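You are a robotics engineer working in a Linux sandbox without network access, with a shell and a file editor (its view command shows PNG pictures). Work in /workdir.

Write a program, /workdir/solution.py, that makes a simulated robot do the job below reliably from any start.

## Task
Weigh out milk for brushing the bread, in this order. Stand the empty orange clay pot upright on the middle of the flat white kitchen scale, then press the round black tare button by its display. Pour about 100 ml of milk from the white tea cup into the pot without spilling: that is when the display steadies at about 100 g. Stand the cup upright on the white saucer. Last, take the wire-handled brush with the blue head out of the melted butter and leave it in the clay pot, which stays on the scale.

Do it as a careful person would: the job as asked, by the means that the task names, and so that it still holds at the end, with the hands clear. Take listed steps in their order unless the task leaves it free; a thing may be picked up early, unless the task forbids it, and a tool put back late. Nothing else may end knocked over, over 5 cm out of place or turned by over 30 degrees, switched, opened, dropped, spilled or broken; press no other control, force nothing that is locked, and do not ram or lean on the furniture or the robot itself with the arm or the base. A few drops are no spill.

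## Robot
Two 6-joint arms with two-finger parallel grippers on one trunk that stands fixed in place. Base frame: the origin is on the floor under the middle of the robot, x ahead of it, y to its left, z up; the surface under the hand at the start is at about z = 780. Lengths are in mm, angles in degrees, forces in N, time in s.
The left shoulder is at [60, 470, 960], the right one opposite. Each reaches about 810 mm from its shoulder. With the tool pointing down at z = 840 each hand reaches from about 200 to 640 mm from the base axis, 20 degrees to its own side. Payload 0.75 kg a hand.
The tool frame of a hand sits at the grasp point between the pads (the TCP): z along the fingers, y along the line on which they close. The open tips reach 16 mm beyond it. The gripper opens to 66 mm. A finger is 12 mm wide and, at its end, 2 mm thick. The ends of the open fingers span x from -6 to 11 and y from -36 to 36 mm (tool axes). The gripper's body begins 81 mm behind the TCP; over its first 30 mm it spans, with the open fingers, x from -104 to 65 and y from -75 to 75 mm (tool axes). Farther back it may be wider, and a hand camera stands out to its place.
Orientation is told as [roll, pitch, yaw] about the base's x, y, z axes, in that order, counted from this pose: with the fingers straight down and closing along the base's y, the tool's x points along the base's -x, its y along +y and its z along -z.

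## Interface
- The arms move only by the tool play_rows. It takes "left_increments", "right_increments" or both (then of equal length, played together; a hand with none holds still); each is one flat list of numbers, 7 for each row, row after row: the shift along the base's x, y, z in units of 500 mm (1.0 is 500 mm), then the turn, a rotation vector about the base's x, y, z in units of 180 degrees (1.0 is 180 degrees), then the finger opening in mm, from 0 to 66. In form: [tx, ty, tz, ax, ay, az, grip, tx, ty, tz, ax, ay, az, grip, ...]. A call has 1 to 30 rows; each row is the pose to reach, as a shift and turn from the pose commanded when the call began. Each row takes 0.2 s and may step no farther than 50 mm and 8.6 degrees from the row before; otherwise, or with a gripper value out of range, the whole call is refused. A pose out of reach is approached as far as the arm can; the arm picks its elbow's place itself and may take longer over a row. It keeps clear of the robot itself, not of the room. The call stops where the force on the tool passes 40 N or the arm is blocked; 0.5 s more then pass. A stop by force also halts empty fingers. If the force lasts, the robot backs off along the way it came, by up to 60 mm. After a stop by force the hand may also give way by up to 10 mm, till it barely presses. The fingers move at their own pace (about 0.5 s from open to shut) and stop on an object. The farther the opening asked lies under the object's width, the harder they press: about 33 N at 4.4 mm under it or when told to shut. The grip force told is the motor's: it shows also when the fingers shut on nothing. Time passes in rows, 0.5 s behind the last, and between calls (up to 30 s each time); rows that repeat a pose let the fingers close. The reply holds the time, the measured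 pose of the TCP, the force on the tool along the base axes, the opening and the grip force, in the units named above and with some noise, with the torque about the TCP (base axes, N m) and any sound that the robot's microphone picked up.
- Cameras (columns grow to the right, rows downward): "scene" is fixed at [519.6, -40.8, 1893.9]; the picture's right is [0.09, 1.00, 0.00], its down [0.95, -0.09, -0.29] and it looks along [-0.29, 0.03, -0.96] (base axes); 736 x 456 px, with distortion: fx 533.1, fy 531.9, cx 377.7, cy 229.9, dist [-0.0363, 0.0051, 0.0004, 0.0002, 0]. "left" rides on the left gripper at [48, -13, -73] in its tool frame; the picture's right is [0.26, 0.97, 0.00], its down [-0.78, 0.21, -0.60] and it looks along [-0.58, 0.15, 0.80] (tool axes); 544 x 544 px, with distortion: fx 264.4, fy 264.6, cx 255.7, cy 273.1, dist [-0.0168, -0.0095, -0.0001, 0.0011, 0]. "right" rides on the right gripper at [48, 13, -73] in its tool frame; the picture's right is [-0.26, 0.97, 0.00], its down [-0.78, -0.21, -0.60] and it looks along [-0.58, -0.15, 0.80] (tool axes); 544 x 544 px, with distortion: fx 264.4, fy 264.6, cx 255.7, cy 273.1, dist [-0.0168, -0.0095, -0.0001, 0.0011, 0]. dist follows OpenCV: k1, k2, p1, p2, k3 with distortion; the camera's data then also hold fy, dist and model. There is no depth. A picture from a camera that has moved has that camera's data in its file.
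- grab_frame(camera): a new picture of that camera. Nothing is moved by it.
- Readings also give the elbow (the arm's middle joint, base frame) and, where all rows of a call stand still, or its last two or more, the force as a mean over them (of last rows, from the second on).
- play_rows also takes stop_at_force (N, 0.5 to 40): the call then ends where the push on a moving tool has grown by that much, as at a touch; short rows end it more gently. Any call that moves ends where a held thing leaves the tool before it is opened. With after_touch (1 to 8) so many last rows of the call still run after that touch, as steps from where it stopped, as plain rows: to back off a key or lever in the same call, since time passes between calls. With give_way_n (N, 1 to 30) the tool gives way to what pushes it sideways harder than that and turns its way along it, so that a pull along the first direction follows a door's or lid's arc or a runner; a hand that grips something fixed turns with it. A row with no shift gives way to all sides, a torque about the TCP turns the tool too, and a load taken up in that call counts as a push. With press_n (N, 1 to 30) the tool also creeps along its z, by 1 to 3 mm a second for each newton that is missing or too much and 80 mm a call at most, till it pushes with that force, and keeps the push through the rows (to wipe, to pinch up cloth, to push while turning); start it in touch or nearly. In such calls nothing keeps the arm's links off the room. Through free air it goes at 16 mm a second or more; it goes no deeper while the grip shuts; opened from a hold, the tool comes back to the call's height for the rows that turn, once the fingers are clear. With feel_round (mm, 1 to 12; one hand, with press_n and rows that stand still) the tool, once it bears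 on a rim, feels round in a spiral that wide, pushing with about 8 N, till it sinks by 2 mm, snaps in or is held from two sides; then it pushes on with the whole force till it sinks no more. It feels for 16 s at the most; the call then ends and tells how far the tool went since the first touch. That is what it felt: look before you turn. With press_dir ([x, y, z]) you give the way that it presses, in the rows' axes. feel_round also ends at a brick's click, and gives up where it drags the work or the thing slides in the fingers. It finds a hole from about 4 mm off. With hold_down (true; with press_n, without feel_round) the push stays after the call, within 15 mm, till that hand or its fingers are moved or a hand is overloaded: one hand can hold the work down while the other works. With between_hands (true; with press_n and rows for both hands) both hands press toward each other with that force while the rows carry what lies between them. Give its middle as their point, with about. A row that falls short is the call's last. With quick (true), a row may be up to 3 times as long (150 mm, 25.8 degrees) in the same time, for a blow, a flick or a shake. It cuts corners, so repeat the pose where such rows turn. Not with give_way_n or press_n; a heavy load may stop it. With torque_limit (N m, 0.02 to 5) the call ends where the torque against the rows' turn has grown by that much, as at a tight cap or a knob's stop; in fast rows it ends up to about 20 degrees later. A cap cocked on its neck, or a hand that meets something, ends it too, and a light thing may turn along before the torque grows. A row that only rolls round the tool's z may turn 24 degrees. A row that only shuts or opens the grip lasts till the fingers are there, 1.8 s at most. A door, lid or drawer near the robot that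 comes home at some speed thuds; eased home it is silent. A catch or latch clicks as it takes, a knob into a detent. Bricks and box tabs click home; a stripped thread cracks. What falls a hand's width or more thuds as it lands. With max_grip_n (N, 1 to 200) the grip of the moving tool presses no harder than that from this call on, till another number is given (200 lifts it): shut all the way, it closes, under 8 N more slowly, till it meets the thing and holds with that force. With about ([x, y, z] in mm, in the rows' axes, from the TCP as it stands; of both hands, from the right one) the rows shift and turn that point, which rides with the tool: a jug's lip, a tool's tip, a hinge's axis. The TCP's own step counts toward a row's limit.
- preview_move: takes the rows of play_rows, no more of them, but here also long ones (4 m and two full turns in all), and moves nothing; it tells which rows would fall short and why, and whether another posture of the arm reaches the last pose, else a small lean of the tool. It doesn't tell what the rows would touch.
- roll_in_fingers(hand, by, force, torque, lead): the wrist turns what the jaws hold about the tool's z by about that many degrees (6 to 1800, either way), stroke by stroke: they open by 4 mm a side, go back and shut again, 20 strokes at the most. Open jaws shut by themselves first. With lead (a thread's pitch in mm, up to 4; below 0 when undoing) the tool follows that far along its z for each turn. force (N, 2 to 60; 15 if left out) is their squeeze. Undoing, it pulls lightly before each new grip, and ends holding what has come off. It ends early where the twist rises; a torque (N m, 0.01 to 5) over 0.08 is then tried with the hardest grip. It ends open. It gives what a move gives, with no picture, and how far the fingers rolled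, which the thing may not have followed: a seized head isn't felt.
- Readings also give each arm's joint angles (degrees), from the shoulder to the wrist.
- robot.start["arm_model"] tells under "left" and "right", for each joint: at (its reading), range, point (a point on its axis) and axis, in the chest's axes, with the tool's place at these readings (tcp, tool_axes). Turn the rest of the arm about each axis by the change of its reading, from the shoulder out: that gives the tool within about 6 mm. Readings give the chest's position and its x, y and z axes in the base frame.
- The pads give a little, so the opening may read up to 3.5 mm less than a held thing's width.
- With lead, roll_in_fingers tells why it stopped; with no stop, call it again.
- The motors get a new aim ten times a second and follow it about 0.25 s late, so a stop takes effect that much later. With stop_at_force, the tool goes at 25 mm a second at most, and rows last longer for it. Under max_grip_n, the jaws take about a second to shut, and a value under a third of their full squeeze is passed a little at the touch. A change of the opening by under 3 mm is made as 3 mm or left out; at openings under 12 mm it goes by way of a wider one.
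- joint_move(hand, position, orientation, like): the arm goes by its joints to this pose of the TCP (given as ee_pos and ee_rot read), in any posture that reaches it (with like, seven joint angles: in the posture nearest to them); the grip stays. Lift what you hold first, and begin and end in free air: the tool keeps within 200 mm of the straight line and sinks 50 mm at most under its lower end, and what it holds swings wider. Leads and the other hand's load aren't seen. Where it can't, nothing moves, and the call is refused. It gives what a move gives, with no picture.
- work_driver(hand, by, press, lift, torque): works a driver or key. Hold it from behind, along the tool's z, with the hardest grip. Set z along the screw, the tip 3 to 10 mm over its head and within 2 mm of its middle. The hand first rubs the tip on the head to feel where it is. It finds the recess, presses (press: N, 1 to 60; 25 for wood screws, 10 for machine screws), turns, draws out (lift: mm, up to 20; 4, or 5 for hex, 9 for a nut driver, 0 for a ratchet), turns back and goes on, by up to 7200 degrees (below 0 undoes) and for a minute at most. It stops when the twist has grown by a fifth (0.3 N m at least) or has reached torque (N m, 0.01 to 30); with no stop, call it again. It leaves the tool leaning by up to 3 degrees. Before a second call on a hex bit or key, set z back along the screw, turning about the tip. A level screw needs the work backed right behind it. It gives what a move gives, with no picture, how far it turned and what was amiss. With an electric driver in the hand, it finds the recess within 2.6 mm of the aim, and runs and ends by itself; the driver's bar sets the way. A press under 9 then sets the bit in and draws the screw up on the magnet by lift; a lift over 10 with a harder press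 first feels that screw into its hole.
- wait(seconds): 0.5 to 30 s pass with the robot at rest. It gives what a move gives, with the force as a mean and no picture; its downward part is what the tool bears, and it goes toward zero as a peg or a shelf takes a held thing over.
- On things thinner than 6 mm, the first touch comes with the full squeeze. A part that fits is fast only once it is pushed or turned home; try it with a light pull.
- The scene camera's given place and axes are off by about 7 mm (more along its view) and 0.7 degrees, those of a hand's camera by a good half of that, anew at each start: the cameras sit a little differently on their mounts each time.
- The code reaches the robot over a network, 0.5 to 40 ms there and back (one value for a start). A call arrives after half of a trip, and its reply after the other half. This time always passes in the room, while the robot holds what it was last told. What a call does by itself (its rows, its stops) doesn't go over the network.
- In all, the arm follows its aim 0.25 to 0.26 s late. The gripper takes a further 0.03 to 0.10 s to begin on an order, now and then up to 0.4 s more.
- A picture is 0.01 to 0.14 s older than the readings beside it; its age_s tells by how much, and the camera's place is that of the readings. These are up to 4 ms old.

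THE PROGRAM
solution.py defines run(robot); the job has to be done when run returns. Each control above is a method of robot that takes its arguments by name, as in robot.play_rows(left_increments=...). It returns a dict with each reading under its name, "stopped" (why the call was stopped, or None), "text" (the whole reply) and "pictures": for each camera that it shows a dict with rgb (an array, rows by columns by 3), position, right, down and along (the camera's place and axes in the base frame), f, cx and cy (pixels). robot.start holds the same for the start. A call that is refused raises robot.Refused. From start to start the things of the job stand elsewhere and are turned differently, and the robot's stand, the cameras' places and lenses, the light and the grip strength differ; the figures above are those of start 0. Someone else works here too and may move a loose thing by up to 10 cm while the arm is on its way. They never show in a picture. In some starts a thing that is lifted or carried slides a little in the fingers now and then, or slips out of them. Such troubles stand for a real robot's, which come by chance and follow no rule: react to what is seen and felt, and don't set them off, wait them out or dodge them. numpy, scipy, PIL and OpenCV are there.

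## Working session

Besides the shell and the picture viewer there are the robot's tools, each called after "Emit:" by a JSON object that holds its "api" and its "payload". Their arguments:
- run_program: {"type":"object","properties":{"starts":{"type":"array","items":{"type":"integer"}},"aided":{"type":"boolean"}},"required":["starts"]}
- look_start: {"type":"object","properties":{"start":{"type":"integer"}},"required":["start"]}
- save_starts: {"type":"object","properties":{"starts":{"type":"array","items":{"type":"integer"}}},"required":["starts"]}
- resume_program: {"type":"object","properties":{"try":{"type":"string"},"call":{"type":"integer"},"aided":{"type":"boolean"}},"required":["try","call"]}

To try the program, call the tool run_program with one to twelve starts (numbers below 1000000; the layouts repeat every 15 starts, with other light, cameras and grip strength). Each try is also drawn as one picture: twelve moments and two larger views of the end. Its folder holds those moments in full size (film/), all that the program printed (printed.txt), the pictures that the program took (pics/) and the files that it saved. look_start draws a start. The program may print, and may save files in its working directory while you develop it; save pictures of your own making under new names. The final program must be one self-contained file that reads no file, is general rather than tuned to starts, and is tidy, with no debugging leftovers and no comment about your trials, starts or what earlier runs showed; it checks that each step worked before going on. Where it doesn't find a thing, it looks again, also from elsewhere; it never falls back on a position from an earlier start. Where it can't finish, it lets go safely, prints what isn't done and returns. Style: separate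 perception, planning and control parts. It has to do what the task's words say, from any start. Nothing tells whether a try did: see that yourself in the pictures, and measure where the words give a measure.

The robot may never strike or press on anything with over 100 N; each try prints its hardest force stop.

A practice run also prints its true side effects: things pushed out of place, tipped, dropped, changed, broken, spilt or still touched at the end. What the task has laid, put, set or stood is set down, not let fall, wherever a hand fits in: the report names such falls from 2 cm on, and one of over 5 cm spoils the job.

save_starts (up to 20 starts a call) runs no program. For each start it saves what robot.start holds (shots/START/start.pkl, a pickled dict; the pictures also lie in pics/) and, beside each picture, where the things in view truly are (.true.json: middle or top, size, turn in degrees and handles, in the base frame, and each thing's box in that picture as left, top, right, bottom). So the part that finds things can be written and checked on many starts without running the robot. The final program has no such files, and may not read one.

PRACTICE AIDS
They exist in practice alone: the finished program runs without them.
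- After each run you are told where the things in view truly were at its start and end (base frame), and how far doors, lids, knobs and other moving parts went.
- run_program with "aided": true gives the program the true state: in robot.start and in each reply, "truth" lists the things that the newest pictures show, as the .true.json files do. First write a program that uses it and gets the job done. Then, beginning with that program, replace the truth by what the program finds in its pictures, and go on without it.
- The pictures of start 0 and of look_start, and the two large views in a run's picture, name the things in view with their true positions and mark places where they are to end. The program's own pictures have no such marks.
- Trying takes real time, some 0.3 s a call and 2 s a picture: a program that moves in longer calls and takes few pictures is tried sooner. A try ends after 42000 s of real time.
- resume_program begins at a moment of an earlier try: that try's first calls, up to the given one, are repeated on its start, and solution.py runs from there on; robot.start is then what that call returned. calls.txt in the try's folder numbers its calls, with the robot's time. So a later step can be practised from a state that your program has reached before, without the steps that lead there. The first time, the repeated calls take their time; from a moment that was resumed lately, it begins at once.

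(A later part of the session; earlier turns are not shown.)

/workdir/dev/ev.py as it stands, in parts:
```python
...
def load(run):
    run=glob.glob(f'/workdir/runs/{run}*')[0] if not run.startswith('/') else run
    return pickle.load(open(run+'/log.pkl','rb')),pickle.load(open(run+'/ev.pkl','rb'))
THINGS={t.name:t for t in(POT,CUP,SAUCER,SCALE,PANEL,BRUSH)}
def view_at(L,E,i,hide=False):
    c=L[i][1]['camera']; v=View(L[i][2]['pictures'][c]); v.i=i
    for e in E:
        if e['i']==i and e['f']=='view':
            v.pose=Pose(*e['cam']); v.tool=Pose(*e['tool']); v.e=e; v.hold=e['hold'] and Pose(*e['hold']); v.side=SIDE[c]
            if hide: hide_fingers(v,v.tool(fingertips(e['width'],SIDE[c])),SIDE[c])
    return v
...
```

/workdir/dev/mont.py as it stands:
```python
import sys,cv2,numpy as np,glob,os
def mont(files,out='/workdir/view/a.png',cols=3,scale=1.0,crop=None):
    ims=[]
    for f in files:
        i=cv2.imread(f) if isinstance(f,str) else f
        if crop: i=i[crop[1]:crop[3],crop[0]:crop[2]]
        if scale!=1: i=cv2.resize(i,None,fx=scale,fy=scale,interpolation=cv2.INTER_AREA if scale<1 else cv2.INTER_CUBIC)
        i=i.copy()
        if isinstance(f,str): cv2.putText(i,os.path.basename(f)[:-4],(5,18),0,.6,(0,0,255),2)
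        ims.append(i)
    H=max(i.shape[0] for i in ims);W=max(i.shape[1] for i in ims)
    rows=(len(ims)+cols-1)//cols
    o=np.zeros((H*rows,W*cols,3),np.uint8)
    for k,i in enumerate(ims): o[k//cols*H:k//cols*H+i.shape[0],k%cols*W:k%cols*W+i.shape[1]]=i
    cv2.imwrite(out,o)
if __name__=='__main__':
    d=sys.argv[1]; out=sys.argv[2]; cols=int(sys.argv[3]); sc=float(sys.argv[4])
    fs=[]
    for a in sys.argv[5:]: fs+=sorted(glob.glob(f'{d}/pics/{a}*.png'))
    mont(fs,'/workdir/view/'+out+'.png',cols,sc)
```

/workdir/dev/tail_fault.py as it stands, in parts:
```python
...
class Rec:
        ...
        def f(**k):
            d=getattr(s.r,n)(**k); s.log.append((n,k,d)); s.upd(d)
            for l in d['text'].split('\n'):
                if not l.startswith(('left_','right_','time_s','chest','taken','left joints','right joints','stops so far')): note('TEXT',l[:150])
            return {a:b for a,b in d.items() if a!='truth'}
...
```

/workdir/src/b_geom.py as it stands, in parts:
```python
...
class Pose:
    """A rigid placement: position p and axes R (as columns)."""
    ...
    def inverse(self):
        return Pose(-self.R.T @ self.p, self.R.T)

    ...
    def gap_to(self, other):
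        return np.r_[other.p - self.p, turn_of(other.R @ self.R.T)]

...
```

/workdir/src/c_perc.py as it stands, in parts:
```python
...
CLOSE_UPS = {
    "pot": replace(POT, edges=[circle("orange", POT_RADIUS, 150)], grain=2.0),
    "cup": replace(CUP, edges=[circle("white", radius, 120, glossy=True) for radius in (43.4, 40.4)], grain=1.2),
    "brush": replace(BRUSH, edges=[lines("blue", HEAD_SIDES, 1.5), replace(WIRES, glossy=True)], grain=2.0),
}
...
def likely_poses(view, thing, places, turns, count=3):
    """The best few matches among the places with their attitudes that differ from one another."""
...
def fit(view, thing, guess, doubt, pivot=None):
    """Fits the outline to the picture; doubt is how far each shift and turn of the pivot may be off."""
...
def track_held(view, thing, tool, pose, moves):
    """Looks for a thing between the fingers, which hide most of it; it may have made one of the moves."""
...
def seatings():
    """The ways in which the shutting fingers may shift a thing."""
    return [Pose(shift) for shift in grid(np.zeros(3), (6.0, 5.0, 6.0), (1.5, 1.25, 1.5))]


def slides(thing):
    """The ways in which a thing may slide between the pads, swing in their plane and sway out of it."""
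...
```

```bash
cd /workdir && for s in 116; do n=$(grep -n "search cup" runs/041_start$s/dev.txt | sed -n 2p | cut -d: -f1); tail -n +$n runs/041_start$s/dev.txt | cut -c1-190 | head -75; done
```

```text
#69 t122 search cup err [2.0 6.2 3.6] lean 0.6/0  0.3s
#69 t122 choose the cup margin 33 cost 0.0
#70 t124 set_grip right 44.0 -> 43.8
#72 t127 track cup err [0.2 0.3 2.7] lean 0.6/0  0.1s
#74 t128 track cup err [1.3 -1.1 3.1] lean 0.6/0  0.1s
#79 t137 set_grip right 0.0 -> 4.6
#80 t137 slide cup true [0.0 0.0 0.0] seen [-2.2 1.8 -3.8 -0.8 -0.1 0.3] w 4.6 err [-1.0 -2.3 3.1] lean 0.6/1 z 864
#82 t139 slide cup true [-0.6 -1.1 1.2] seen [-2.2 1.8 -3.8 -0.8 -0.1 0.3] w 4.6 err [2.1 0.6 8.6] lean 0.6/4 z 876
#82 t139 choose the pot margin 11 cost 0.0
#84 t142 slide cup true [-2.6 -2.1 1.8] seen [-2.2 1.8 -3.8 -0.8 -0.1 0.3] w 4.6 err [0.9 2.1 8.9] lean 0.8/5 z 958
#86 t146 slide cup true [1.0 -5.1 2.6] seen [-2.2 1.8 -3.8 -0.8 -0.1 0.3] w 4.6 err [2.0 4.7 10.2] lean 1.9/3 z 962
#88 t150 slide cup true [3.5 -3.7 2.4] seen [-2.2 1.8 -3.8 -0.8 -0.1 0.3] w 4.6 err [-0.4 5.7 10.3] lean 1.3/3 z 956
#90 t152 slide cup true [3.6 -3.7 1.8] seen [-2.2 1.8 -3.8 -0.8 -0.1 0.3] w 4.6 err [-2.4 6.0 9.7] lean 0.3/4 z 956
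#92 t156 slide cup true [5.3 2.5 3.1] seen [-2.2 1.8 -3.8 -0.8 -0.1 0.3] w 4.6 err [-2.8 -13.8 2.6] lean 23.7/24 z 964
#98 t168 track scale's display err [-3.6 -2.8 1.9] lean 0.5/0  0.1s
#98 t168 track pot err [0.1 -2.2 1.0] lean 0.1/0  0.1s
#99 t168 read 0  cup tilt 24 read tilt 24.3
#101 t170 read 0  cup tilt 24 read tilt 24.3
#102 t170 slide cup true [6.4 2.0 2.6] seen [6.8 0.4 36.2 0.8 -1.8 -0.3] w 4.6 err [-2.8 -13.1 2.5] lean 24.3/24 z 970
#104 t176 slide cup true [6.2 1.9 2.6] seen [11.3 -0.8 57.5 -1.4 8.8 0.7] w 4.6 err [3.0 0.8 -35.8] lean 26.2/24 z 970
#106 t181 slide cup true [5.9 -3.5 2.9] seen [8.7 -0.1 52.2 -1.8 -2.1 0.7] w 4.6 err [1.2 6.3 -53.5] lean 0.8/10 z 1030
#108 t184 slide cup true [0.8 -6.4 2.4] seen [8.7 -0.1 52.2 -1.8 -2.1 0.7] w 4.6 err [-0.2 4.1 -48.4] lean 6.4/8 z 1034
#110 t188 slide cup true [-3.7 -3.6 1.2] seen [6.4 -0.3 48.6 -1.4 -1.8 0.8] w 4.6 err [-2.6 1.9 -49.0] lean 1.7/6 z 1032
#112 t190 slide cup true [-3.6 -3.5 1.0] seen [6.4 -0.3 48.6 -1.4 -1.8 0.8] w 4.6 err [-0.6 1.7 -44.9] lean 0.9/5 z 1030
#118 t200 slide cup true [-1.5 -1.9 1.7] seen [6.4 -0.3 48.6 -1.4 -1.8 0.8] w 4.6 err [0.4 -0.4 -43.9] lean 1.1/5 z 926
#119 t203 land z 870.6 F [2.2, 1.1, 4.1] true (array([382.0, -241.1, 914.5]), 5)
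#120 t204 set_grip right 44.0 -> 43.6
#124 t214 track scale's display err [-2.3 2.8 -2.1] lean 1.7/0  0.1s
#124 t214 track pot err [-0.9 3.3 -0.3] lean 0.7/0  0.1s
#126 t216 search cup err [1.7 5.5 2.5] lean 0.3/0  0.3s
#126 t216 choose the cup margin 35 cost 0.0
#127 t218 set_grip right 44.0 -> 43.6
#129 t221 track cup err [-1.0 -0.1 2.1] lean 0.9/0  0.1s
#131 t223 track cup err [-0.1 -1.5 3.0] lean 0.6/0  0.1s
#133 t227 set_grip right 0.0 -> 4.4
#134 t227 slide cup true [0.0 0.0 0.0] seen [-1.2 -2.4 1.4 0.7 -2.1 -0.1] w 4.4 err [0.9 -0.5 3.0] lean 0.6/0 z 864
#136 t229 slide cup true [-1.0 -0.9 3.2] seen [-1.2 -2.4 1.4 0.7 -2.1 -0.1] w 4.1 err [1.1 -0.6 5.1] lean 2.6/5 z 872
#136 t229 choose the pot margin 13 cost 0.0
#138 t232 slide cup true [-2.3 -1.3 3.4] seen [-1.2 -2.4 1.4 0.7 -2.1 -0.1] w 4.1 err [0.3 0.3 5.2] lean 2.7/5 z 962
#140 t236 slide cup true [0.3 -5.2 4.1] seen [-1.2 -2.4 1.4 0.7 -2.1 -0.1] w 4.1 err [3.5 2.6 6.3] lean 0.5/3 z 966
#142 t240 slide cup true [4.1 -5.1 3.6] seen [-1.2 -2.4 1.4 0.7 -2.1 -0.1] w 4.1 err [3.2 6.9 6.3] lean 0.5/3 z 960
#144 t243 slide cup true [6.3 -3.3 4.1] seen [-1.2 -2.4 1.4 0.7 -2.1 -0.1] w 3.6 err [1.2 8.5 7.0] lean 0.7/2 z 960
#146 t247 slide cup true [7.9 1.9 5.7] seen [6.6 -2.7 41.2 0.9 -7.1 -0.4] w 3.5 err [-0.4 -10.3 2.2] lean 23.7/23 z 964
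#152 t260 track scale's display err [-3.4 -2.9 1.2] lean 0.5/0  0.1s
#152 t260 track pot err [1.6 -1.3 0.2] lean 0.4/0  0.1s
#153 t260 read None  cup tilt 18 read tilt 24.3
#154 t260 read None  cup tilt 18 read tilt 24.3
#155 t260 read None  cup tilt 18 read tilt 24.3
#157 t262 read None  cup tilt 18 read tilt 24.3
#158 t262 read None  cup tilt 18 read tilt 24.3
#159 t262 read None  cup tilt 18 read tilt 24.3
#161 t263 read None  cup tilt 18 read tilt 24.3
#162 t263 read None  cup tilt 18 read tilt 24.3
#163 t263 read None  cup tilt 18 read tilt 24.3
#165 t265 read None  cup tilt 18 read tilt 24.4
#166 t265 read None  cup tilt 18 read tilt 24.4
#167 t265 read None  cup tilt 18 read tilt 24.4
#169 t267 read None  cup tilt 18 read tilt 24.4
#170 t267 read None  cup tilt 18 read tilt 24.4
#171 t267 read None  cup tilt 18 read tilt 24.4
#173 t268 read None  cup tilt 18 read tilt 24.4
#174 t268 read None  cup tilt 18 read tilt 24.4
#175 t268 read None  cup tilt 18 read tilt 24.4
#177 t274 slide cup true [8.0 -1.3 5.4] seen [11.9 -3.9 57.3 -1.8 8.7 0.6] w 3.5 err [1.2 5.0 -35.2] lean 24.5/19 z 1010
#179 t278 slide cup true [7.7 -2.5 5.6] seen [11.7 -4.6 51.1 -2.7 9.7 1.0] w 3.5 err [1.9 5.9 -50.3] lean 0.6/11 z 1022
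#181 t282 slide cup true [3.2 -5.6 4.9] seen [11.7 -4.6 51.1 -2.7 9.7 1.0] w 3.5 err [-0.6 2.0 -46.3] lean 1.3/13 z 1028
#183 t286 slide cup true [-1.9 -2.2 3.1] seen [11.7 -4.6 51.1 -2.7 9.7 1.0] w 3.5 err [-4.0 -0.1 -49.9] lean 0.8/14 z 1030
#185 t288 slide cup true [-2.6 -1.0 1.9] seen [11.7 -4.6 51.1 -2.7 9.7 1.0] w 3.5 err [-4.7 0.7 -51.2] lean 0.3/13 z 1030
#190 t296 slide cup true [-0.8 1.7 1.8] seen [11.7 -4.6 51.1 -2.7 9.7 1.0] w 3.5 err [-5.1 -2.1 -50.5] lean 0.7/13 z 930
#191 t299 land z 869.6 F [1.3, 2.6, 3.2] true (array([385.9, -241.4, 919.5]), 12)
#192 t301 set_grip right 44.0 -> 43.4
#196 t310 track scale's display err [-2.1 3.0 -0.1] lean 0.6/0  0.1s
#196 t310 track pot err [-1.0 3.3 0.1] lean 0.4/0  0.1s
#198 t313 search cup None  0.4s
#200 t317 search cup None  0.4s
```

```bash
cd /workdir/dev && python sm.py '041*' | cut -c1-420; python - <<'E'
from ev import *
L,E=load('041_start114')
for i in range(109,119):
    n,k,d=L[i]
    if n=='play_rows': print(i,d['time_s'],d['right_ee_pos'],d['right_force'],{a:b for a,b in k.items() if 'incr' not in a},[l for l in d['text'].split('\n') if not l.startswith(('left','right','time','chest'))])
E
python ev.py 041_start114 88,90,99,101,103,115 3 0.9
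```

```text
041_start112 reads 0 0@23 0@24 52@60 78@65 102@23 102@23 | None ['#135s:brush'] | slide {'pot': 1, 'cup': 4, 'brush': 3} | touch z 860.0 F [6.1, -10.7, 13.1] true (([361.0, -40.0, 863.0]), 5) z 874.4 F [-0.1, 0.6, 6.3] true (([379.7, -444.9, 869.5]), 4)
041_start113 reads 330 0 0@24 0@24 31@59 84@70 104@24 104@24 | None ['#21t:pot', '#151s:brush'] | slide {'pot': 2, 'cup': 7, 'brush': 3} | touch z 861.7 F [9.3, -9.5, 10.1] true (([410.0, 13.0, 860.0]), 1) z 870.4 F [1.0, -0.4, 7.3] true (([408.8, -453.2, 869.5]), 2)
041_start114 reads 0 0@24 0@24 | None ['#123s:cup', '#125s:cup', '#133s:cup', '#135s:cup'] | slide {'pot': 1, 'cup': 5} | touch z 866.4 F [3.5, -5.9, 7.5] true (([416.0, -34.0, 862.0]), 3) z 873.8 F [1.5, 2.0, 3.3] true (([356.8, -221.0, 915.5]), 8)
041_start115 reads 0 0@24 0@24 29@60 71@70 99@24 99@23 | None ['#133s:brush'] | slide {'pot': 1, 'cup': 5, 'brush': 28} | touch z 859.8 F [-0.8, 1.0, 5.6] true (([359.0, 15.0, 860.0]), 0) z 873.9 F [-0.1, -1.6, 8.5] true (([303.7, -395.7, 868.5]), 0)
041_start116 reads 0 0@24 0@24 None@24 None@24 None@24 None@24 None@24 None@24 None@24 None@24 None@24 None@24 None@24 None@24 None@24 None@24 None@24 None@24 None@24 None@24 | None ['#198s:cup', '#200s:cup', '#202s:cup', '#204s:cup', '#206s:cup'] | slide {'pot': 3, 'cup': 10} | touch z 859.1 F [4.5, -8.5, 11.7] true (([360.0, -37.0, 863.0]), 5) z 870.6 F [2.2, 1.1, 4.1] true (([382.0, -241.1, 914.5]), 5) z 869.6 F [
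041_start117 reads 0 0@24 0@23 46@60 81@67 100@23 100@23 | None ['#21t:pot', '#145s:brush'] | slide {'pot': 1, 'cup': 6, 'brush': 6} | touch z 857.7 F [3.6, -8.1, 11.3] true (([360.0, -37.0, 861.0]), 2) z 872.9 F [2.8, 0.2, 5.2] true (([356.2, -520.2, 869.5]), 4)
041_start118 reads 330 0 0@23 0@23 19@60 71@70 98@25 98@24 | None ['#21t:pot', '#152s:brush'] | slide {'pot': 2, 'cup': 11, 'brush': 2} | touch z 860.9 F [1.1, -3.5, 8.5] true (([359.0, 62.0, 861.0]), 2) z 871.5 F [0.6, 0.6, 7.5] true (([292.4, -379.1, 869.5]), 4)
041_start119 reads 0 0@23 0@23 23@59 72@70 100@25 100@25 | None ['#124s:brush'] | slide {'pot': 1, 'cup': 6, 'brush': 1} | touch z 859.8 F [1.0, 0.7, 6.6] true (([360.0, 62.0, 862.0]), 3) z 879.3 F [-1.3, 0.6, 7.2] true (([338.3, -373.8, 868.5]), 4)
041_start120 reads 0 0@24 0@24 54@60 84@66 99@23 99@22 | None ['#164s:brush'] | slide {'pot': 8, 'cup': 21, 'brush': 2} | touch z 860.9 F [4.2, -6.0, 6.8] true (([358.0, 13.0, 863.0]), 4) z 868.1 F [-0.2, 1.4, 4.3] true (([320.4, -202.3, 864.5]), 1) z 872.5 F [0.3, 0.4, 12.2] true (([376.4, -440.5, 869.5]), 3)
041_start121 reads 0 0@24 0@24 40@61 68@68 96@23 96@22 | None ['#134s:brush'] | slide {'pot': 3, 'cup': 9, 'brush': 2} | touch z 863.9 F [1.2, -3.5, 4.0] true (([362.0, 13.0, 862.0]), 3) z 872.9 F [-1.0, -0.7, 7.0] true (([268.0, -378.1, 870.5]), 1)
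041_start122 reads 0 0@23 0@23 14@59 63@69 83@74 101@24 101@24 | None ['#131s:brush'] | slide {'pot': 1, 'cup': 5, 'brush': 3} | touch z 860.5 F [3.1, -6.9, 11.4] true (([363.0, 13.0, 863.0]), 4) z 875.2 F [1.8, 0.4, 6.7] true (([391.2, -367.6, 869.5]), 3)
041_start123 reads 0 0@23 0@23 51@61 78@66 100@22 100@22 | None ['#133s:brush'] | slide {'pot': 3, 'cup': 5, 'brush': 1} | touch z 865.1 F [2.0, -5.1, 8.6] true (([364.0, -33.0, 862.0]), 4) z 876.0 F [-1.1, -1.0, 7.2] true (([382.3, -472.8, 870.5]), 4)
110 184.1 [338.0, -255.0, 931.7] [1.2, 1.1, 2.7] {} []
111 185.6 [339.0, -256.1, 922.5] [-8.4, -5.7, -1.3] {} []
112 187.1 [340.1, -255.3, 921.7] [-10.0, -9.8, -5.1] {} []
113 188.6 [340.5, -253.0, 923.8] [0.0, -0.5, -6.3] {} []
114 190.5 [341.1, -253.1, 913.8] [1.0, 1.8, 3.6] {} []
116 193.3 [341.6, -253.3, 905.4] [1.5, 2.0, 3.3] {'press_n': 3.0, 'press_dir': [0.0, 0.0, -1.0]} []
117 194.8 [341.9, -253.3, 905.0] [0.0, 1.7, 6.1] {} []
118 196.9 [341.8, -254.3, 974.0] [-0.1, 0.6, -9.3] {} []
```

View /workdir/view/a.png

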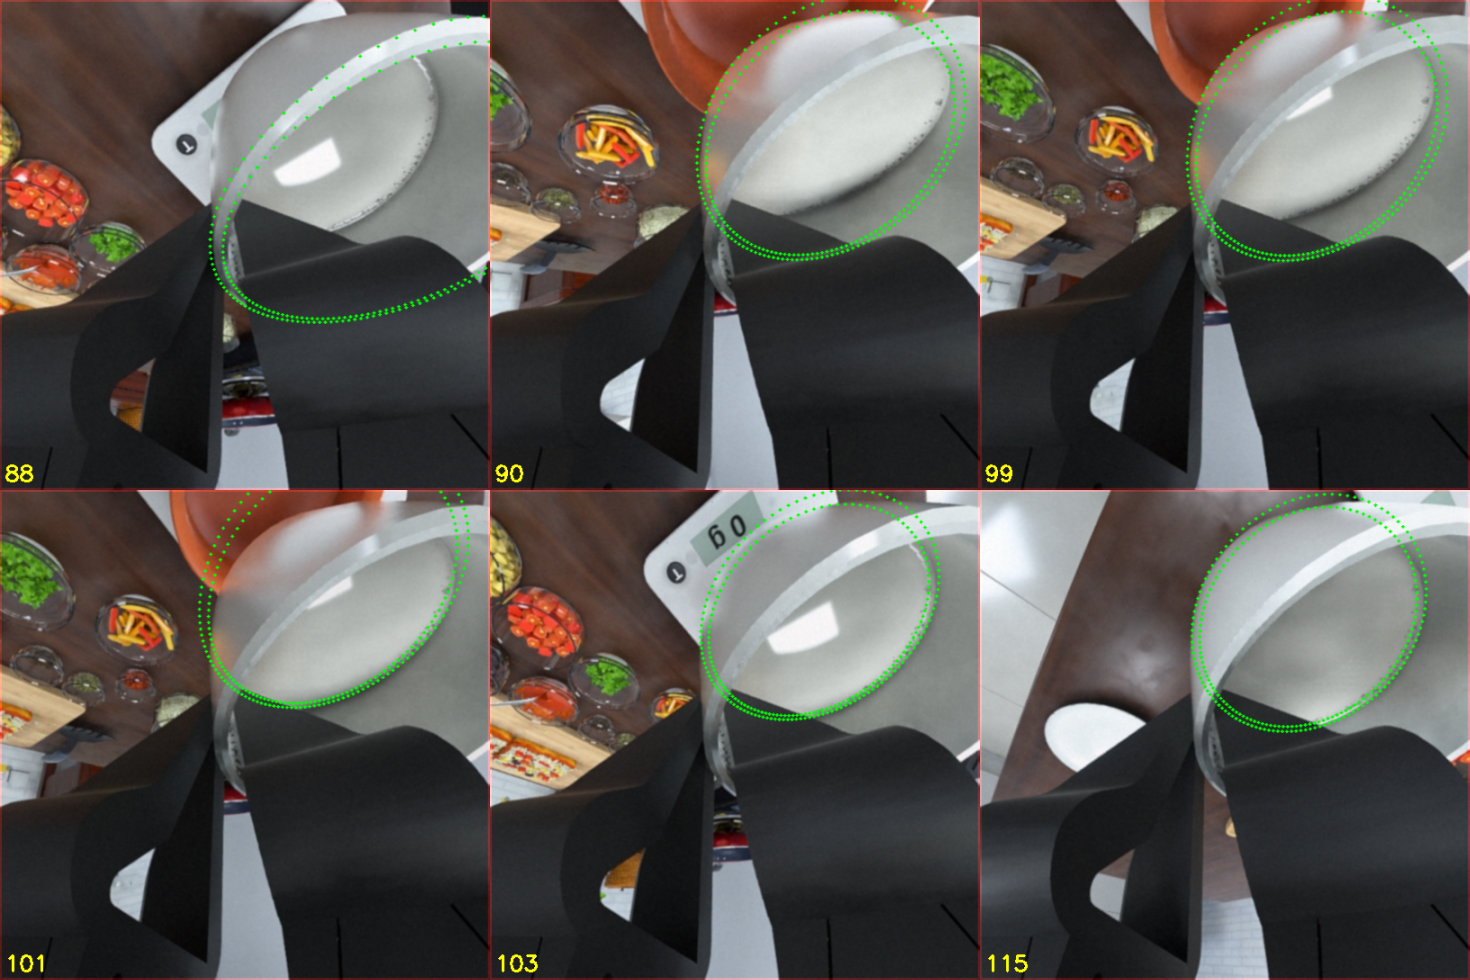

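```bash
cd /workdir && diff <(grep -A9 "^def slides" old/src021/c_perc.py) <(grep -A9 "^def slides" src/c_perc.py); cat > solution.py <<'E'
def run(robot):
    z=robot.start['right_ee_pos'][2]
    for k in range(10):
        r=robot.play_rows(right_increments=[0.0]*70,press_n=3.0,press_dir=[0,0,-1])
        c=[t for t in robot.grab_frame(camera='right').get('truth',[]) if t['name']=='tea cup'][0]
        print(round(z-r['right_ee_pos'][2],1),r['right_force'],r['time_s'],c['centre'],c['tilt'],r['stopped']); z=r['right_ee_pos'][2]
E
```

```text
2,4c2,7
<     """The ways in which a thing may slide and swing between the pads."""
<     swings = {"pot": [0], "cup": range(-12, 13, 4), "brush": range(-45, 13, 3)}[thing.name]
<     return [Pose([x, 0.0, z], turn(swing * Y)) for x, z, swing in product(range(-8, 9, 2), range(-6, 36, 2), swings)]
---
>     """The ways in which a thing may slide between the pads, swing in their plane and sway out of it."""
>     across, swings, sways = {"pot": (range(-8, 9, 2), [0], [0]),
>                              "cup": (range(-8, 9, 2), range(-12, 13, 4), [0]),
>                              "brush": (range(-9, 22, 3), range(-48, 13, 4), [-3, 0, 3])}[thing.name]
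>     turns = [turn(sway * X) @ turn(swing * Y) for swing, sway in product(swings, sways)]
>     return [Pose([x, 0.0, z], R) for x, z, R in product(across, range(-6, 40, 2), turns)]
8,10d10
<     """Looks for the saucer round the place, in what the cup leaves free of the picture."""
<     rings = [circle("white", radius, 24, z * Z).points for radius, z in ((47.0, 0.0), (46.0, -50.0), (36.0, -86.0))]
<     outline = view.pixels(cup(np.vstack(rings))).round().astype(np.int32)
```

Emit:
{"api": "resume_program", "payload": {"try": "041_start114", "call": 114, "aided": true}}

```text
start 114: the program ran to its end; ended at 216 s after 20 calls; force stops 0; side effects: tea cup is still touched; picture: runs/042_start114/film.png
truly, at the start (base frame, mm): clay pot middle [343.0, 259.0, 812.0], turned -110.0 degrees; kitchen scale pan top [410.0, -32.0, 798.0], turned 0.0 degrees; kitchen scale tare button middle [465.0, -136.0, 799.0], slid to -0.0 (shut 0.0, open 2.0); tea cup middle [371.0, -226.0, 823.0], turned -12.0 degrees; saucer top [348.0, -450.0, 784.0], turned -138.0 degrees; basting brush middle [559.0, 200.0, 831.0], turned 44.0 degrees; kitchen scale middle [410.0, -50.0, 789.0], turned 0.0 degrees; melted butter bowl middle [530.0, 170.0, 802.0], turned -90.0 degrees; bell pepper strip middle [554.0, 8.0, 811.0], turned 83.0 degrees; bell pepper strip middle [562.0, 25.0, 808.0], turned 56.0 degrees; bell pepper strip middle [563.0, -14.0, 805.0], turned -47.0 degrees; bell pepper strip middle [568.0, 8.0, 805.0], turned 66.0 degrees; bell pepper strip middle [582.0, 12.0, 809.0], turned -106.0 degrees; bell pepper strip middle [589.0, 25.0, 804.0], turned -176.0 degrees; bell pepper strip middle [586.0, -8.0, 801.0], turned 20.0 degrees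; bell pepper strip middle [587.0, 1.0, 804.0], turned -173.0 degrees
truly, at the end (base frame, mm): clay pot middle [417.0, -32.0, 830.0], turned -107.0 degrees; kitchen scale pan top [410.0, -32.0, 798.0], turned 0.0 degrees; kitchen scale tare button middle [465.0, -136.0, 799.0], slid to -0.0 (shut 0.0, open 2.0); tea cup middle [374.0, -227.0, 824.0], turned -13.0 degrees; saucer top [348.0, -450.0, 784.0], turned -138.0 degrees; basting brush middle [559.0, 200.0, 831.0], turned 44.0 degrees; saucer middle [348.0, -450.0, 788.0], turned -138.0 degrees; kitchen scale middle [410.0, -50.0, 789.0], turned 0.0 degrees; sweetcorn bowl middle [605.0, -256.0, 799.0], turned -90.0 degrees; diced tomato bowl middle [621.0, -178.0, 799.0], turned -90.0 degrees; parsley sprig middle [605.0, -106.0, 796.0], turned -53.0 degrees; parsley sprig middle [627.0, -115.0, 798.0], turned 14.0 degrees; parsley bowl middle [621.0, -93.0, 799.0], turned -90.0 degrees; bell pepper strip middle [563.0, -14.0, 805.0], turned -47.0 degrees; parsley sprig middle [628.0, -87.0, 800.0], turned 133.0 degrees; bell pepper strip middle [554.0, 8.0, 811.0], turned 83.0 degrees
truly, parts that move: kitchen scale tare button slides from 0 (shut) to 2 (open) mm: -0 at the start, -0 to 1.9 on the way, -0 at the end
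8.7 [1.3, 2.6, 4.1] 193.0 [374.0, -225.0, 874.0] 8 None
9.9 [0.7, 1.6, 3.2] 195.6 [374.0, -226.0, 864.0] 8 None
9.4 [1.0, 2.9, 3.5] 198.1 [374.0, -226.0, 855.0] 8 None
10.2 [2.5, 2.8, 4.5] 200.6 [374.0, -226.0, 845.0] 8 None
10.7 [0.2, 1.9, 3.5] 203.1 [374.0, -226.0, 834.0] 8 None
10.4 [2.2, 1.8, 8.5] 205.7 [375.0, -227.0, 824.0] 7 None
0.3 [-1.7, -1.6, 5.9] 208.2 [374.0, -227.0, 824.0] 7 None
0.2 [-1.5, -1.6, 5.6] 210.7 [374.0, -227.0, 824.0] 7 None
0.2 [-1.3, -1.0, 5.4] 213.2 [374.0, -227.0, 824.0] 7 None
0.1 [-1.7, -1.4, 6.7] 215.7 [374.0, -227.0, 824.0] 7 None
```

```bash
cd /workdir/dev && cat hb.py; ls ../runs | tr '\n' ' '; for r in ../runs/0*; do [ -f $r/ev.pkl ] && grep -q " slide cup" $r/dev.txt 2>/dev/null && echo -n "$(basename $r) "; done
```

```text
# replays the held-brush tracker over whole carries; prints error of the brush's centre (tool frame) and of its tilt
from ev import *
def replay(run,tracker):
    L,E=load(run); out=[]; hold=None
    for e in E:
        if e['f']=='track_held' and e['thing']=='brush':
            i=e['i']; v=view_at(L,E,i); tool=v.tool; b=truth_at(L,i)['basting brush']
            s=[x for x in E if x['i']==i and x['f']=='slide'][0]
            first=np.abs(s['d']).max()==0 and L[i-1][0]=='play_rows' and not any(L[i-1][1]['left_increments'])
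            if first: hold=Pose(*e['args'][1]).inverse()@tool
            pose=tool@hold.inverse(); t=time.time()
            r=tracker(v,tool,pose,first); t=time.time()-t
            if r and np.linalg.norm(pose.gap_to(r))>(0 if first else 4): pose=r; hold=pose.inverse()@tool
            c=tool.inverse()(pose(40.5*X))
            if first: c0=c
            low=min(pose([x,y,0])[2] for x in(-33.5,) for y in(-17,17))-3
            out.append((i,np.linalg.norm(s['d']),np.linalg.norm(c-c0-s['d']),pose.lean-min(b['tilt'],180-b['tilt']),low-b['foot_top_z'][0],t))
    return out
def now(v,tool,pose,first): return track_held(v,BRUSH,tool,pose,seatings() if first else slides(BRUSH))
def report(tracker,pats):
    calm=[]
    for pat in pats:
        for run in sorted(glob.glob('/workdir/runs/'+pat)):
            o=replay(run,tracker)
            for x in o:
                if x[1]>8: print(run[14:],'#%d slid %.0f err %.0f tilt err %.0f tip err %.0f  %.1fs'%x)
                else: calm.append(x[2:5])
    calm=np.array(calm); print('calm n',len(calm),'mean',calm.mean(0),'sd',calm.std(0),'max',np.abs(calm).max(0))
PATS=['01[6-9]*','021_start10[0-3]','02[3-7]*']
if __name__=='__main__': report(now,PATS)
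002_start0 003_start0 004_start0 005_start0 006_start0 007_start0 008_start0 009_start0 010_start1 010_start2 010_start3 010_start4 010_start5 011_start10 011_start11 011_start12 011_start13 011_start14 011_start4 011_start6 011_start7 011_start8 011_start9 012_start0 013_start0 014_start0 015_start0 015_start1 015_start2 015_start3 015_start4 015_start5 016_start1 016_start5 017_start0 017_start2 017_start3 017_start4 017_start6 017_start7 018_start12 018_start13 018_start6 018_start8 018_start9 019_start11 019_start9 020_start10 020_start14 020_start24 021_start100 021_start101 021_start102 021_start103 021_start104 021_start105 021_start106 021_start107 021_start108 021_start109 021_start110 021_start111 022_start106 023_start107 024_start107 025_start107 026_start107 027_start107 028_start107 029_start103 030_start103 031_start103 032_start103 033_start103 034_start103 035_start103 036_start103 037_start103 038_start103 039_start103 040_start103 041_start112 041_start113 041_start114 041_start115 041_start116 041_start117 041_start118 041_start119 041_start120 041_start121 041_start122 041_start123 042_start114 015_start0 015_start1 015_start2 015_start3 015_start4 015_start5 016_start1 016_start5 017_start0 017_start2 017_start3 017_start4 017_start6 017_start7 018_start12 018_start13 018_start6 018_start8 019_start11 019_start9 020_start10 020_start14 020_start24 021_start100 021_start101 021_start102 021_start103 021_start104 021_start105 021_start106 021_start107 021_start108 021_start109 021_start110 021_start111 041_start112 041_start113 041_start114 041_start115 041_start116 041_start117 041_start118 041_start119 041_start120 041_start121 041_start122 041_start123 
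```

```bash
cd /workdir/dev && cat > hc.py <<'E'
# replays the held-cup / held-pot tracker; lists every candidate fit with its score and its error against the truth
from ev import *
from multiprocessing import Pool
def views(run,name):
    L,E=load(run); h='right' if name=='cup' else 'left'
    for e in E:
        if e['f']=='track_held' and e['thing']==name:
            i=e['i']; v=view_at(L,E,i); s=[x for x in E if x['i']==i and x['f']=='slide']
            if not s: continue
            first=L[i-1][0]=='play_rows' and not any(L[i-1][1].get(h+'_increments',[1])) and np.abs(s[0]['d']).max()==0
            yield i,v,first,Pose(*e['args'][1]),s[0]['d']
def job(a):
    run,name=a; th=THINGS[name]; cu=CLOSE_UPS[name]; out=[]
    for i,v,first,p0,d in views(run,name):
        tool=v.tool
        if first:
            r=track_held(v,th,tool,p0,seatings()) or p0; h0=hold=r.inverse()@tool; continue
        pose=tool@hold.inverse(); local=tool.inverse()@pose
        poses=[tool@m@local for m in slides(th)]
        likely=likely_poses(v,cu,np.array([p.p for p in poses]),np.array([p.R for p in poses]),4)
        fits=[fit(v,cu,g,(2.0,1.5,3.0,2.0,2.0,1.5),tool) for g in(pose,*likely)]
        mid=np.array([0,0,-41.5 if name=='cup' else -30.])
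        c=[(f.match,f.visible,(tool.inverse()@f.pose)(mid)-h0.inverse()(mid),f.pose.inverse()(tool([0,0,16.]))[2],f.pose.inverse()@tool) for f in fits]
        out.append((run[14:],i,d,[x[:4] for x in c]))
        ok=[k for k,x in enumerate(c) if abs(x[2][2]-d[2])<8]
        if ok:
            k=max(ok,key=lambda k:c[k][0]*c[k][1]*(1.2 if k==0 else 1))
            if np.linalg.norm(pose.gap_to(fits[k].pose))>4: hold=c[k][4]
    return out
if __name__=='__main__':
    runs=[r for p in('01[6-9]*','02[01]*','041*') for r in sorted(glob.glob('/workdir/runs/'+p))]
    for name in('cup','pot'):
        R=[x for o in Pool(2).imap(job,[(r,name) for r in runs]) for x in o]
        pickle.dump(R,open(f'/workdir/dev/hc_{name}.pkl','wb')); print(name,len(R),flush=True)
E
OMP_NUM_THREADS=1 timeout 575 python hc.py
```

```text
multiprocessing.pool.RemoteTraceback: 
"""
Traceback (most recent call last):
  File "/workdir/dev/hc.py", line 18, in job
    pose=tool@hold.inverse(); local=tool.inverse()@pose
              ^^^^
UnboundLocalError: cannot access local variable 'hold' where it is not associated with a value
"""

The above exception was the direct cause of the following exception:

Traceback (most recent call last):
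  File "/workdir/dev/hc.py", line 33, in <module>
    R=[x for o in Pool(2).imap(job,[(r,name) for r in runs]) for x in o]
                  ~~~~~~~~~~~~^^^^^^^^^^^^^^^^^^^^^^^^^^^^^^
UnboundLocalError: cannot access local variable 'hold' where it is not associated with a value
```

```bash
cd /workdir/dev && sed -i "s/        if first:$/        if first or hold is None:/; s/cu=CLOSE_UPS\[name\]; out=\[\]/cu=CLOSE_UPS[name]; out=[]; hold=None/" hc.py && OMP_NUM_THREADS=1 timeout 575 python hc.py
```

```text
cup 613
pot 228
```

```bash
cd /workdir/dev && cat > hc2.py <<'E'
from lib import *
for name in('cup','pot'):
    R=pickle.load(open(f'hc_{name}.pkl','rb')); T=[];Fa=[]
    print('==',name)
    for run,i,d,c in R:
        tr=[x for x in c if abs(x[2][2]-d[2])<8]; fa=[x for x in c if abs(x[2][2]-d[2])>=8]
        t=max(tr,key=lambda x:x[0]*x[1]) if tr else None; f=max(fa,key=lambda x:x[0]*x[1]) if fa else None
        if t: T.append((t[0]*t[1],t[3],d[2],t[2][2]-d[2]))
        for x in fa: Fa.append((x[0]*x[1],x[3],x[2][2],(x[0]*x[1])/(t[0]*t[1]) if t else 9))
        if d[2]>9 or not t or (f and f[0]*f[1]>0.95*t[0]*t[1]): print(run,i,'true',d,'| ok',t and '%.2f tip %.0f'%(t[0]*t[1],t[3]),'| false',f and '%.2f tip %.0f %s'%(f[0]*f[1],f[3],f[2]))
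    T=np.array(T);Fa=np.array(Fa)
    np.set_printoptions(formatter={'float':lambda v:'%5.2f'%v})
    print('true score pct',np.percentile(T[:,0],[0,1,5,50,95]),'tip',np.percentile(T[:,1],[0,5,50,95,100]))
    for lo,hi in((-60,-25),(-25,-15),(-15,-10),(-10,-5),(-5,0),(0,40)):
        m=(Fa[:,1]>lo)&(Fa[:,1]<=hi)
        if m.any(): print('false tip',lo,hi,m.sum(),'score max %.2f ratio'%Fa[m,0].max(),np.sort(Fa[m,3])[-4:])
    np.set_printoptions(formatter={'float':lambda v:'%5.1f'%v})
E
python hc2.py | cut -c1-150 | tail -90
```

```text
== cup
016_start1 96 true [ -1.9   2.3   1.0] | ok 0.22 tip -28 | false 0.25 tip 7 [ -0.4  -2.9  39.2]
016_start5 84 true [  0.8  -0.3   5.2] | ok 0.26 tip -26 | false 0.25 tip 6 [ -0.3  -0.6  39.6]
017_start6 110 true [  8.4   1.5  11.2] | ok 0.43 tip -23 | false 0.20 tip -31 [  3.6   0.2   1.8]
017_start6 113 true [  8.4   3.6  10.5] | ok 0.47 tip -24 | false None
017_start6 116 true [  9.7   4.4  15.6] | ok 0.56 tip -19 | false None
017_start6 120 true [ 10.1   4.7  14.6] | ok 0.59 tip -20 | false None
018_start6 77 true [  0.4   0.6   1.4] | ok 0.34 tip -33 | false 0.33 tip -38 [ -7.2   1.7  -7.0]
019_start9 77 true [  1.3  -0.2   2.5] | ok 0.29 tip -32 | false 0.30 tip 8 [  9.1  -1.0  36.7]
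019_start9 85 true [  2.6  -1.7   0.1] | ok 0.25 tip -33 | false 0.26 tip 3 [  0.6  -0.3  33.5]
019_start9 95 true [  3.1  -2.0  -0.2] | ok 0.28 tip -34 | false 0.29 tip 3 [  3.7   0.7  31.9]
020_start14 98 true [  1.7  -0.4   2.0] | ok 0.28 tip -29 | false 0.28 tip -3 [ -1.2  -0.9  31.8]
020_start24 141 true [  3.6   0.9  23.7] | ok 0.55 tip -11 | false 0.19 tip -32 [ -1.4   0.5   1.0]
020_start24 143 true [  4.1   0.9  23.2] | ok 0.58 tip -11 | false None
020_start24 147 true [  1.6  -0.6  24.5] | ok 0.57 tip -11 | false None
020_start24 215 true [  1.8   4.5  11.0] | ok 0.49 tip -23 | false 0.34 tip -35 [ -7.7  -0.1  -0.9]
020_start24 218 true [  0.3   3.8  10.9] | ok 0.45 tip -22 | false None
020_start24 221 true [ -0.4   3.0  11.2] | ok 0.47 tip -23 | false None
020_start24 225 true [  0.1   2.9  11.6] | ok 0.48 tip -23 | false None
021_start101 84 true [  2.8  -3.4   2.2] | ok 0.35 tip -34 | false 0.33 tip -38 [ -7.9   4.0  -6.3]
021_start104 103 true [  4.9   2.1   9.6] | ok 0.48 tip -25 | false None
021_start104 106 true [  4.2   2.4   9.4] | ok 0.47 tip -25 | false None
021_start104 109 true [  4.1   2.0  10.1] | ok 0.45 tip -26 | false None
021_start104 113 true [  3.6   1.8  10.0] | ok 0.47 tip -26 | false None
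021_start110 111 true [ -2.6  -3.9   2.0] | ok 0.38 tip -33 | false 0.36 tip -40 [ -7.7   0.0  -6.8]
041_start114 86 true [  1.9   1.4   1.8] | ok 0.27 tip -28 | false 0.28 tip -1 [  3.5  -0.7  32.8]
041_start114 88 true [  1.5   1.8   0.7] | ok 0.23 tip -29 | false 0.25 tip -1 [  2.7  -1.3  33.6]
041_start114 90 true [  2.4  -1.8  -0.1] | ok 0.22 tip -33 | false 0.28 tip 2 [  3.1   0.5  35.4]
041_start114 99 true [  2.9  -0.1   0.2] | ok 0.28 tip -33 | false 0.28 tip 4 [ -0.7  -1.6  39.3]
041_start114 101 true [  3.4   0.1  -0.5] | ok 0.29 tip -33 | false 0.28 tip 1 [ -0.1  -0.5  36.5]
041_start114 103 true [  2.3   1.4   0.9] | ok 0.24 tip -34 | false 0.26 tip 4 [ -3.1  -1.5  39.7]
041_start115 96 true [  1.1   2.1  -2.3] | ok 0.25 tip -32 | false 0.26 tip 5 [  1.3  -2.3  41.6]
041_start116 88 true [  3.5  -3.7   2.4] | ok 0.27 tip -30 | false 0.25 tip -41 [ -9.7   2.0  -7.9]
041_start116 102 true [  6.4   2.0   2.6] | ok 0.21 tip -35 | false 0.26 tip 6 [  7.8  -2.6  40.2]
041_start116 104 true [  6.2   1.9   2.6] | ok 0.25 tip -35 | false 0.27 tip 5 [  8.0  -2.8  40.1]
041_start116 106 true [  5.9  -3.5   2.9] | ok 0.26 tip -35 | false 0.26 tip -41 [ -8.2   0.2  -6.4]
041_start116 136 true [ -1.0  -0.9   3.2] | ok 0.27 tip -30 | false 0.28 tip 9 [  8.1   0.8  38.9]
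041_start116 142 true [  4.1  -5.1   3.6] | ok 0.27 tip -31 | false 0.26 tip 7 [  6.2  -0.2  38.8]
041_start116 146 true [  7.9   1.9   5.7] | ok 0.19 tip -28 | false 0.28 tip 9 [  4.1  -0.4  40.2]
041_start116 177 true [  8.0  -1.3   5.4] | ok 0.15 tip -27 | false 0.30 tip 8 [  5.8  -1.6  39.2]
041_start116 185 true [ -2.6  -1.0   1.9] | ok 0.27 tip -28 | false 0.27 tip 13 [  1.4   1.3  43.4]
041_start116 190 true [ -0.8   1.7   1.8] | ok 0.25 tip -28 | false 0.27 tip 13 [  4.2  -0.1  43.4]
041_start119 101 true [  2.8   0.6   2.6] | ok 0.30 tip -35 | false 0.30 tip -39 [ -8.3   2.5  -6.8]
041_start120 75 true [  5.7  -1.0  19.6] | ok 0.60 tip -15 | false 0.12 tip -30 [ -0.5  -0.7   4.3]
041_start120 77 true [  6.1  -0.6  20.0] | ok 0.62 tip -15 | false 0.40 tip 24 [ 19.7   0.5  53.2]
041_start120 82 true [  4.9  -1.2  20.0] | ok 0.64 tip -15 | false None
041_start122 83 true [ -1.1   6.7   1.6] | ok 0.26 tip -35 | false 0.25 tip -2 [  3.6   0.2  31.6]
041_start123 86 true [  3.6  -2.8  -1.6] | ok 0.28 tip -32 | false 0.27 tip 6 [  5.2  -0.9  41.8]
true score pct [ 0.15  0.23  0.26  0.36  0.49] tip [-37.40 -34.32 -31.93 -26.15 -10.65]
false tip -60 -25 76 score max 0.38 ratio [ 0.97  0.98  0.98  0.99]
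false tip -25 -15 2 score max 0.27 ratio [ 0.57  0.88]
false tip -15 -10 3 score max 0.14 ratio [ 0.53  0.57  0.61]
false tip -10 -5 3 score max 0.22 ratio [ 0.78  0.84  0.84]
false tip -5 0 15 score max 0.28 ratio [ 1.02  1.04  1.05  1.09]
false tip 0 40 110 score max 0.40 ratio [ 1.47  1.56  1.83  1.97]
== pot
041_start114 31 true [ -0.2   0.4   0.3] | ok 0.19 tip -33 | false 0.21 tip 7 [ 12.8  -3.2  37.2]
041_start114 33 true [  0.4   0.1  -0.3] | ok 0.19 tip -33 | false 0.22 tip 7 [ 12.8  -3.2  37.4]
041_start114 39 true [  1.0   1.0   1.1] | ok None | false 0.24 tip -35 [  0.2  -4.4  -9.6]
041_start114 45 true [  1.0   0.3   0.8] | ok 0.23 tip -35 | false 0.28 tip -36 [  0.7  -5.3 -12.1]
true score pct [ 0.19  0.19  0.21  0.25  0.31] tip [-37.30 -35.48 -31.09 -27.15 -22.33]
false tip -60 -25 11 score max 0.28 ratio [ 9.00  9.00  9.00  9.00]
false tip -25 -15 20 score max 0.24 ratio [ 0.72  0.78  0.83  0.88]
false tip -15 -10 3 score max 0.19 ratio [ 0.42  0.43  0.81]
false tip -10 -5 12 score max 0.17 ratio [ 0.51  0.57  0.61  0.79]
false tip -5 0 16 score max 0.15 ratio [ 0.59  0.72  0.74  0.77]
false tip 0 40 104 score max 0.22 ratio [ 0.87  1.11  1.14  9.00]
```

```bash
cd /workdir/dev && python ev.py 041_start116 99,152,153,146 4 0.8; python - <<'E'
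from ev import *
L,E=load('041_start116')
for i in(97,98,99,151,152,153,156,157):
    n,k,d=L[i]
    print(i,n,d.get('left_ee_pos'),d.get('left_ee_rot'),d.get('right_ee_pos'))
E
```

```text
97 play_rows [241.6, -89.8, 876.5] [-29.3, -22.1, 54.4] [397.7, -42.1, 949.8]
98 grab_frame None None None
99 grab_frame None None None
151 play_rows [241.0, -91.2, 875.0] [-29.7, -21.9, 54.2] [393.9, -57.3, 992.3]
152 grab_frame None None None
153 grab_frame None None None
156 wait [241.2, -91.5, 875.2] [-29.7, -21.9, 54.3] [393.7, -57.4, 992.5]
157 grab_frame None None None
```

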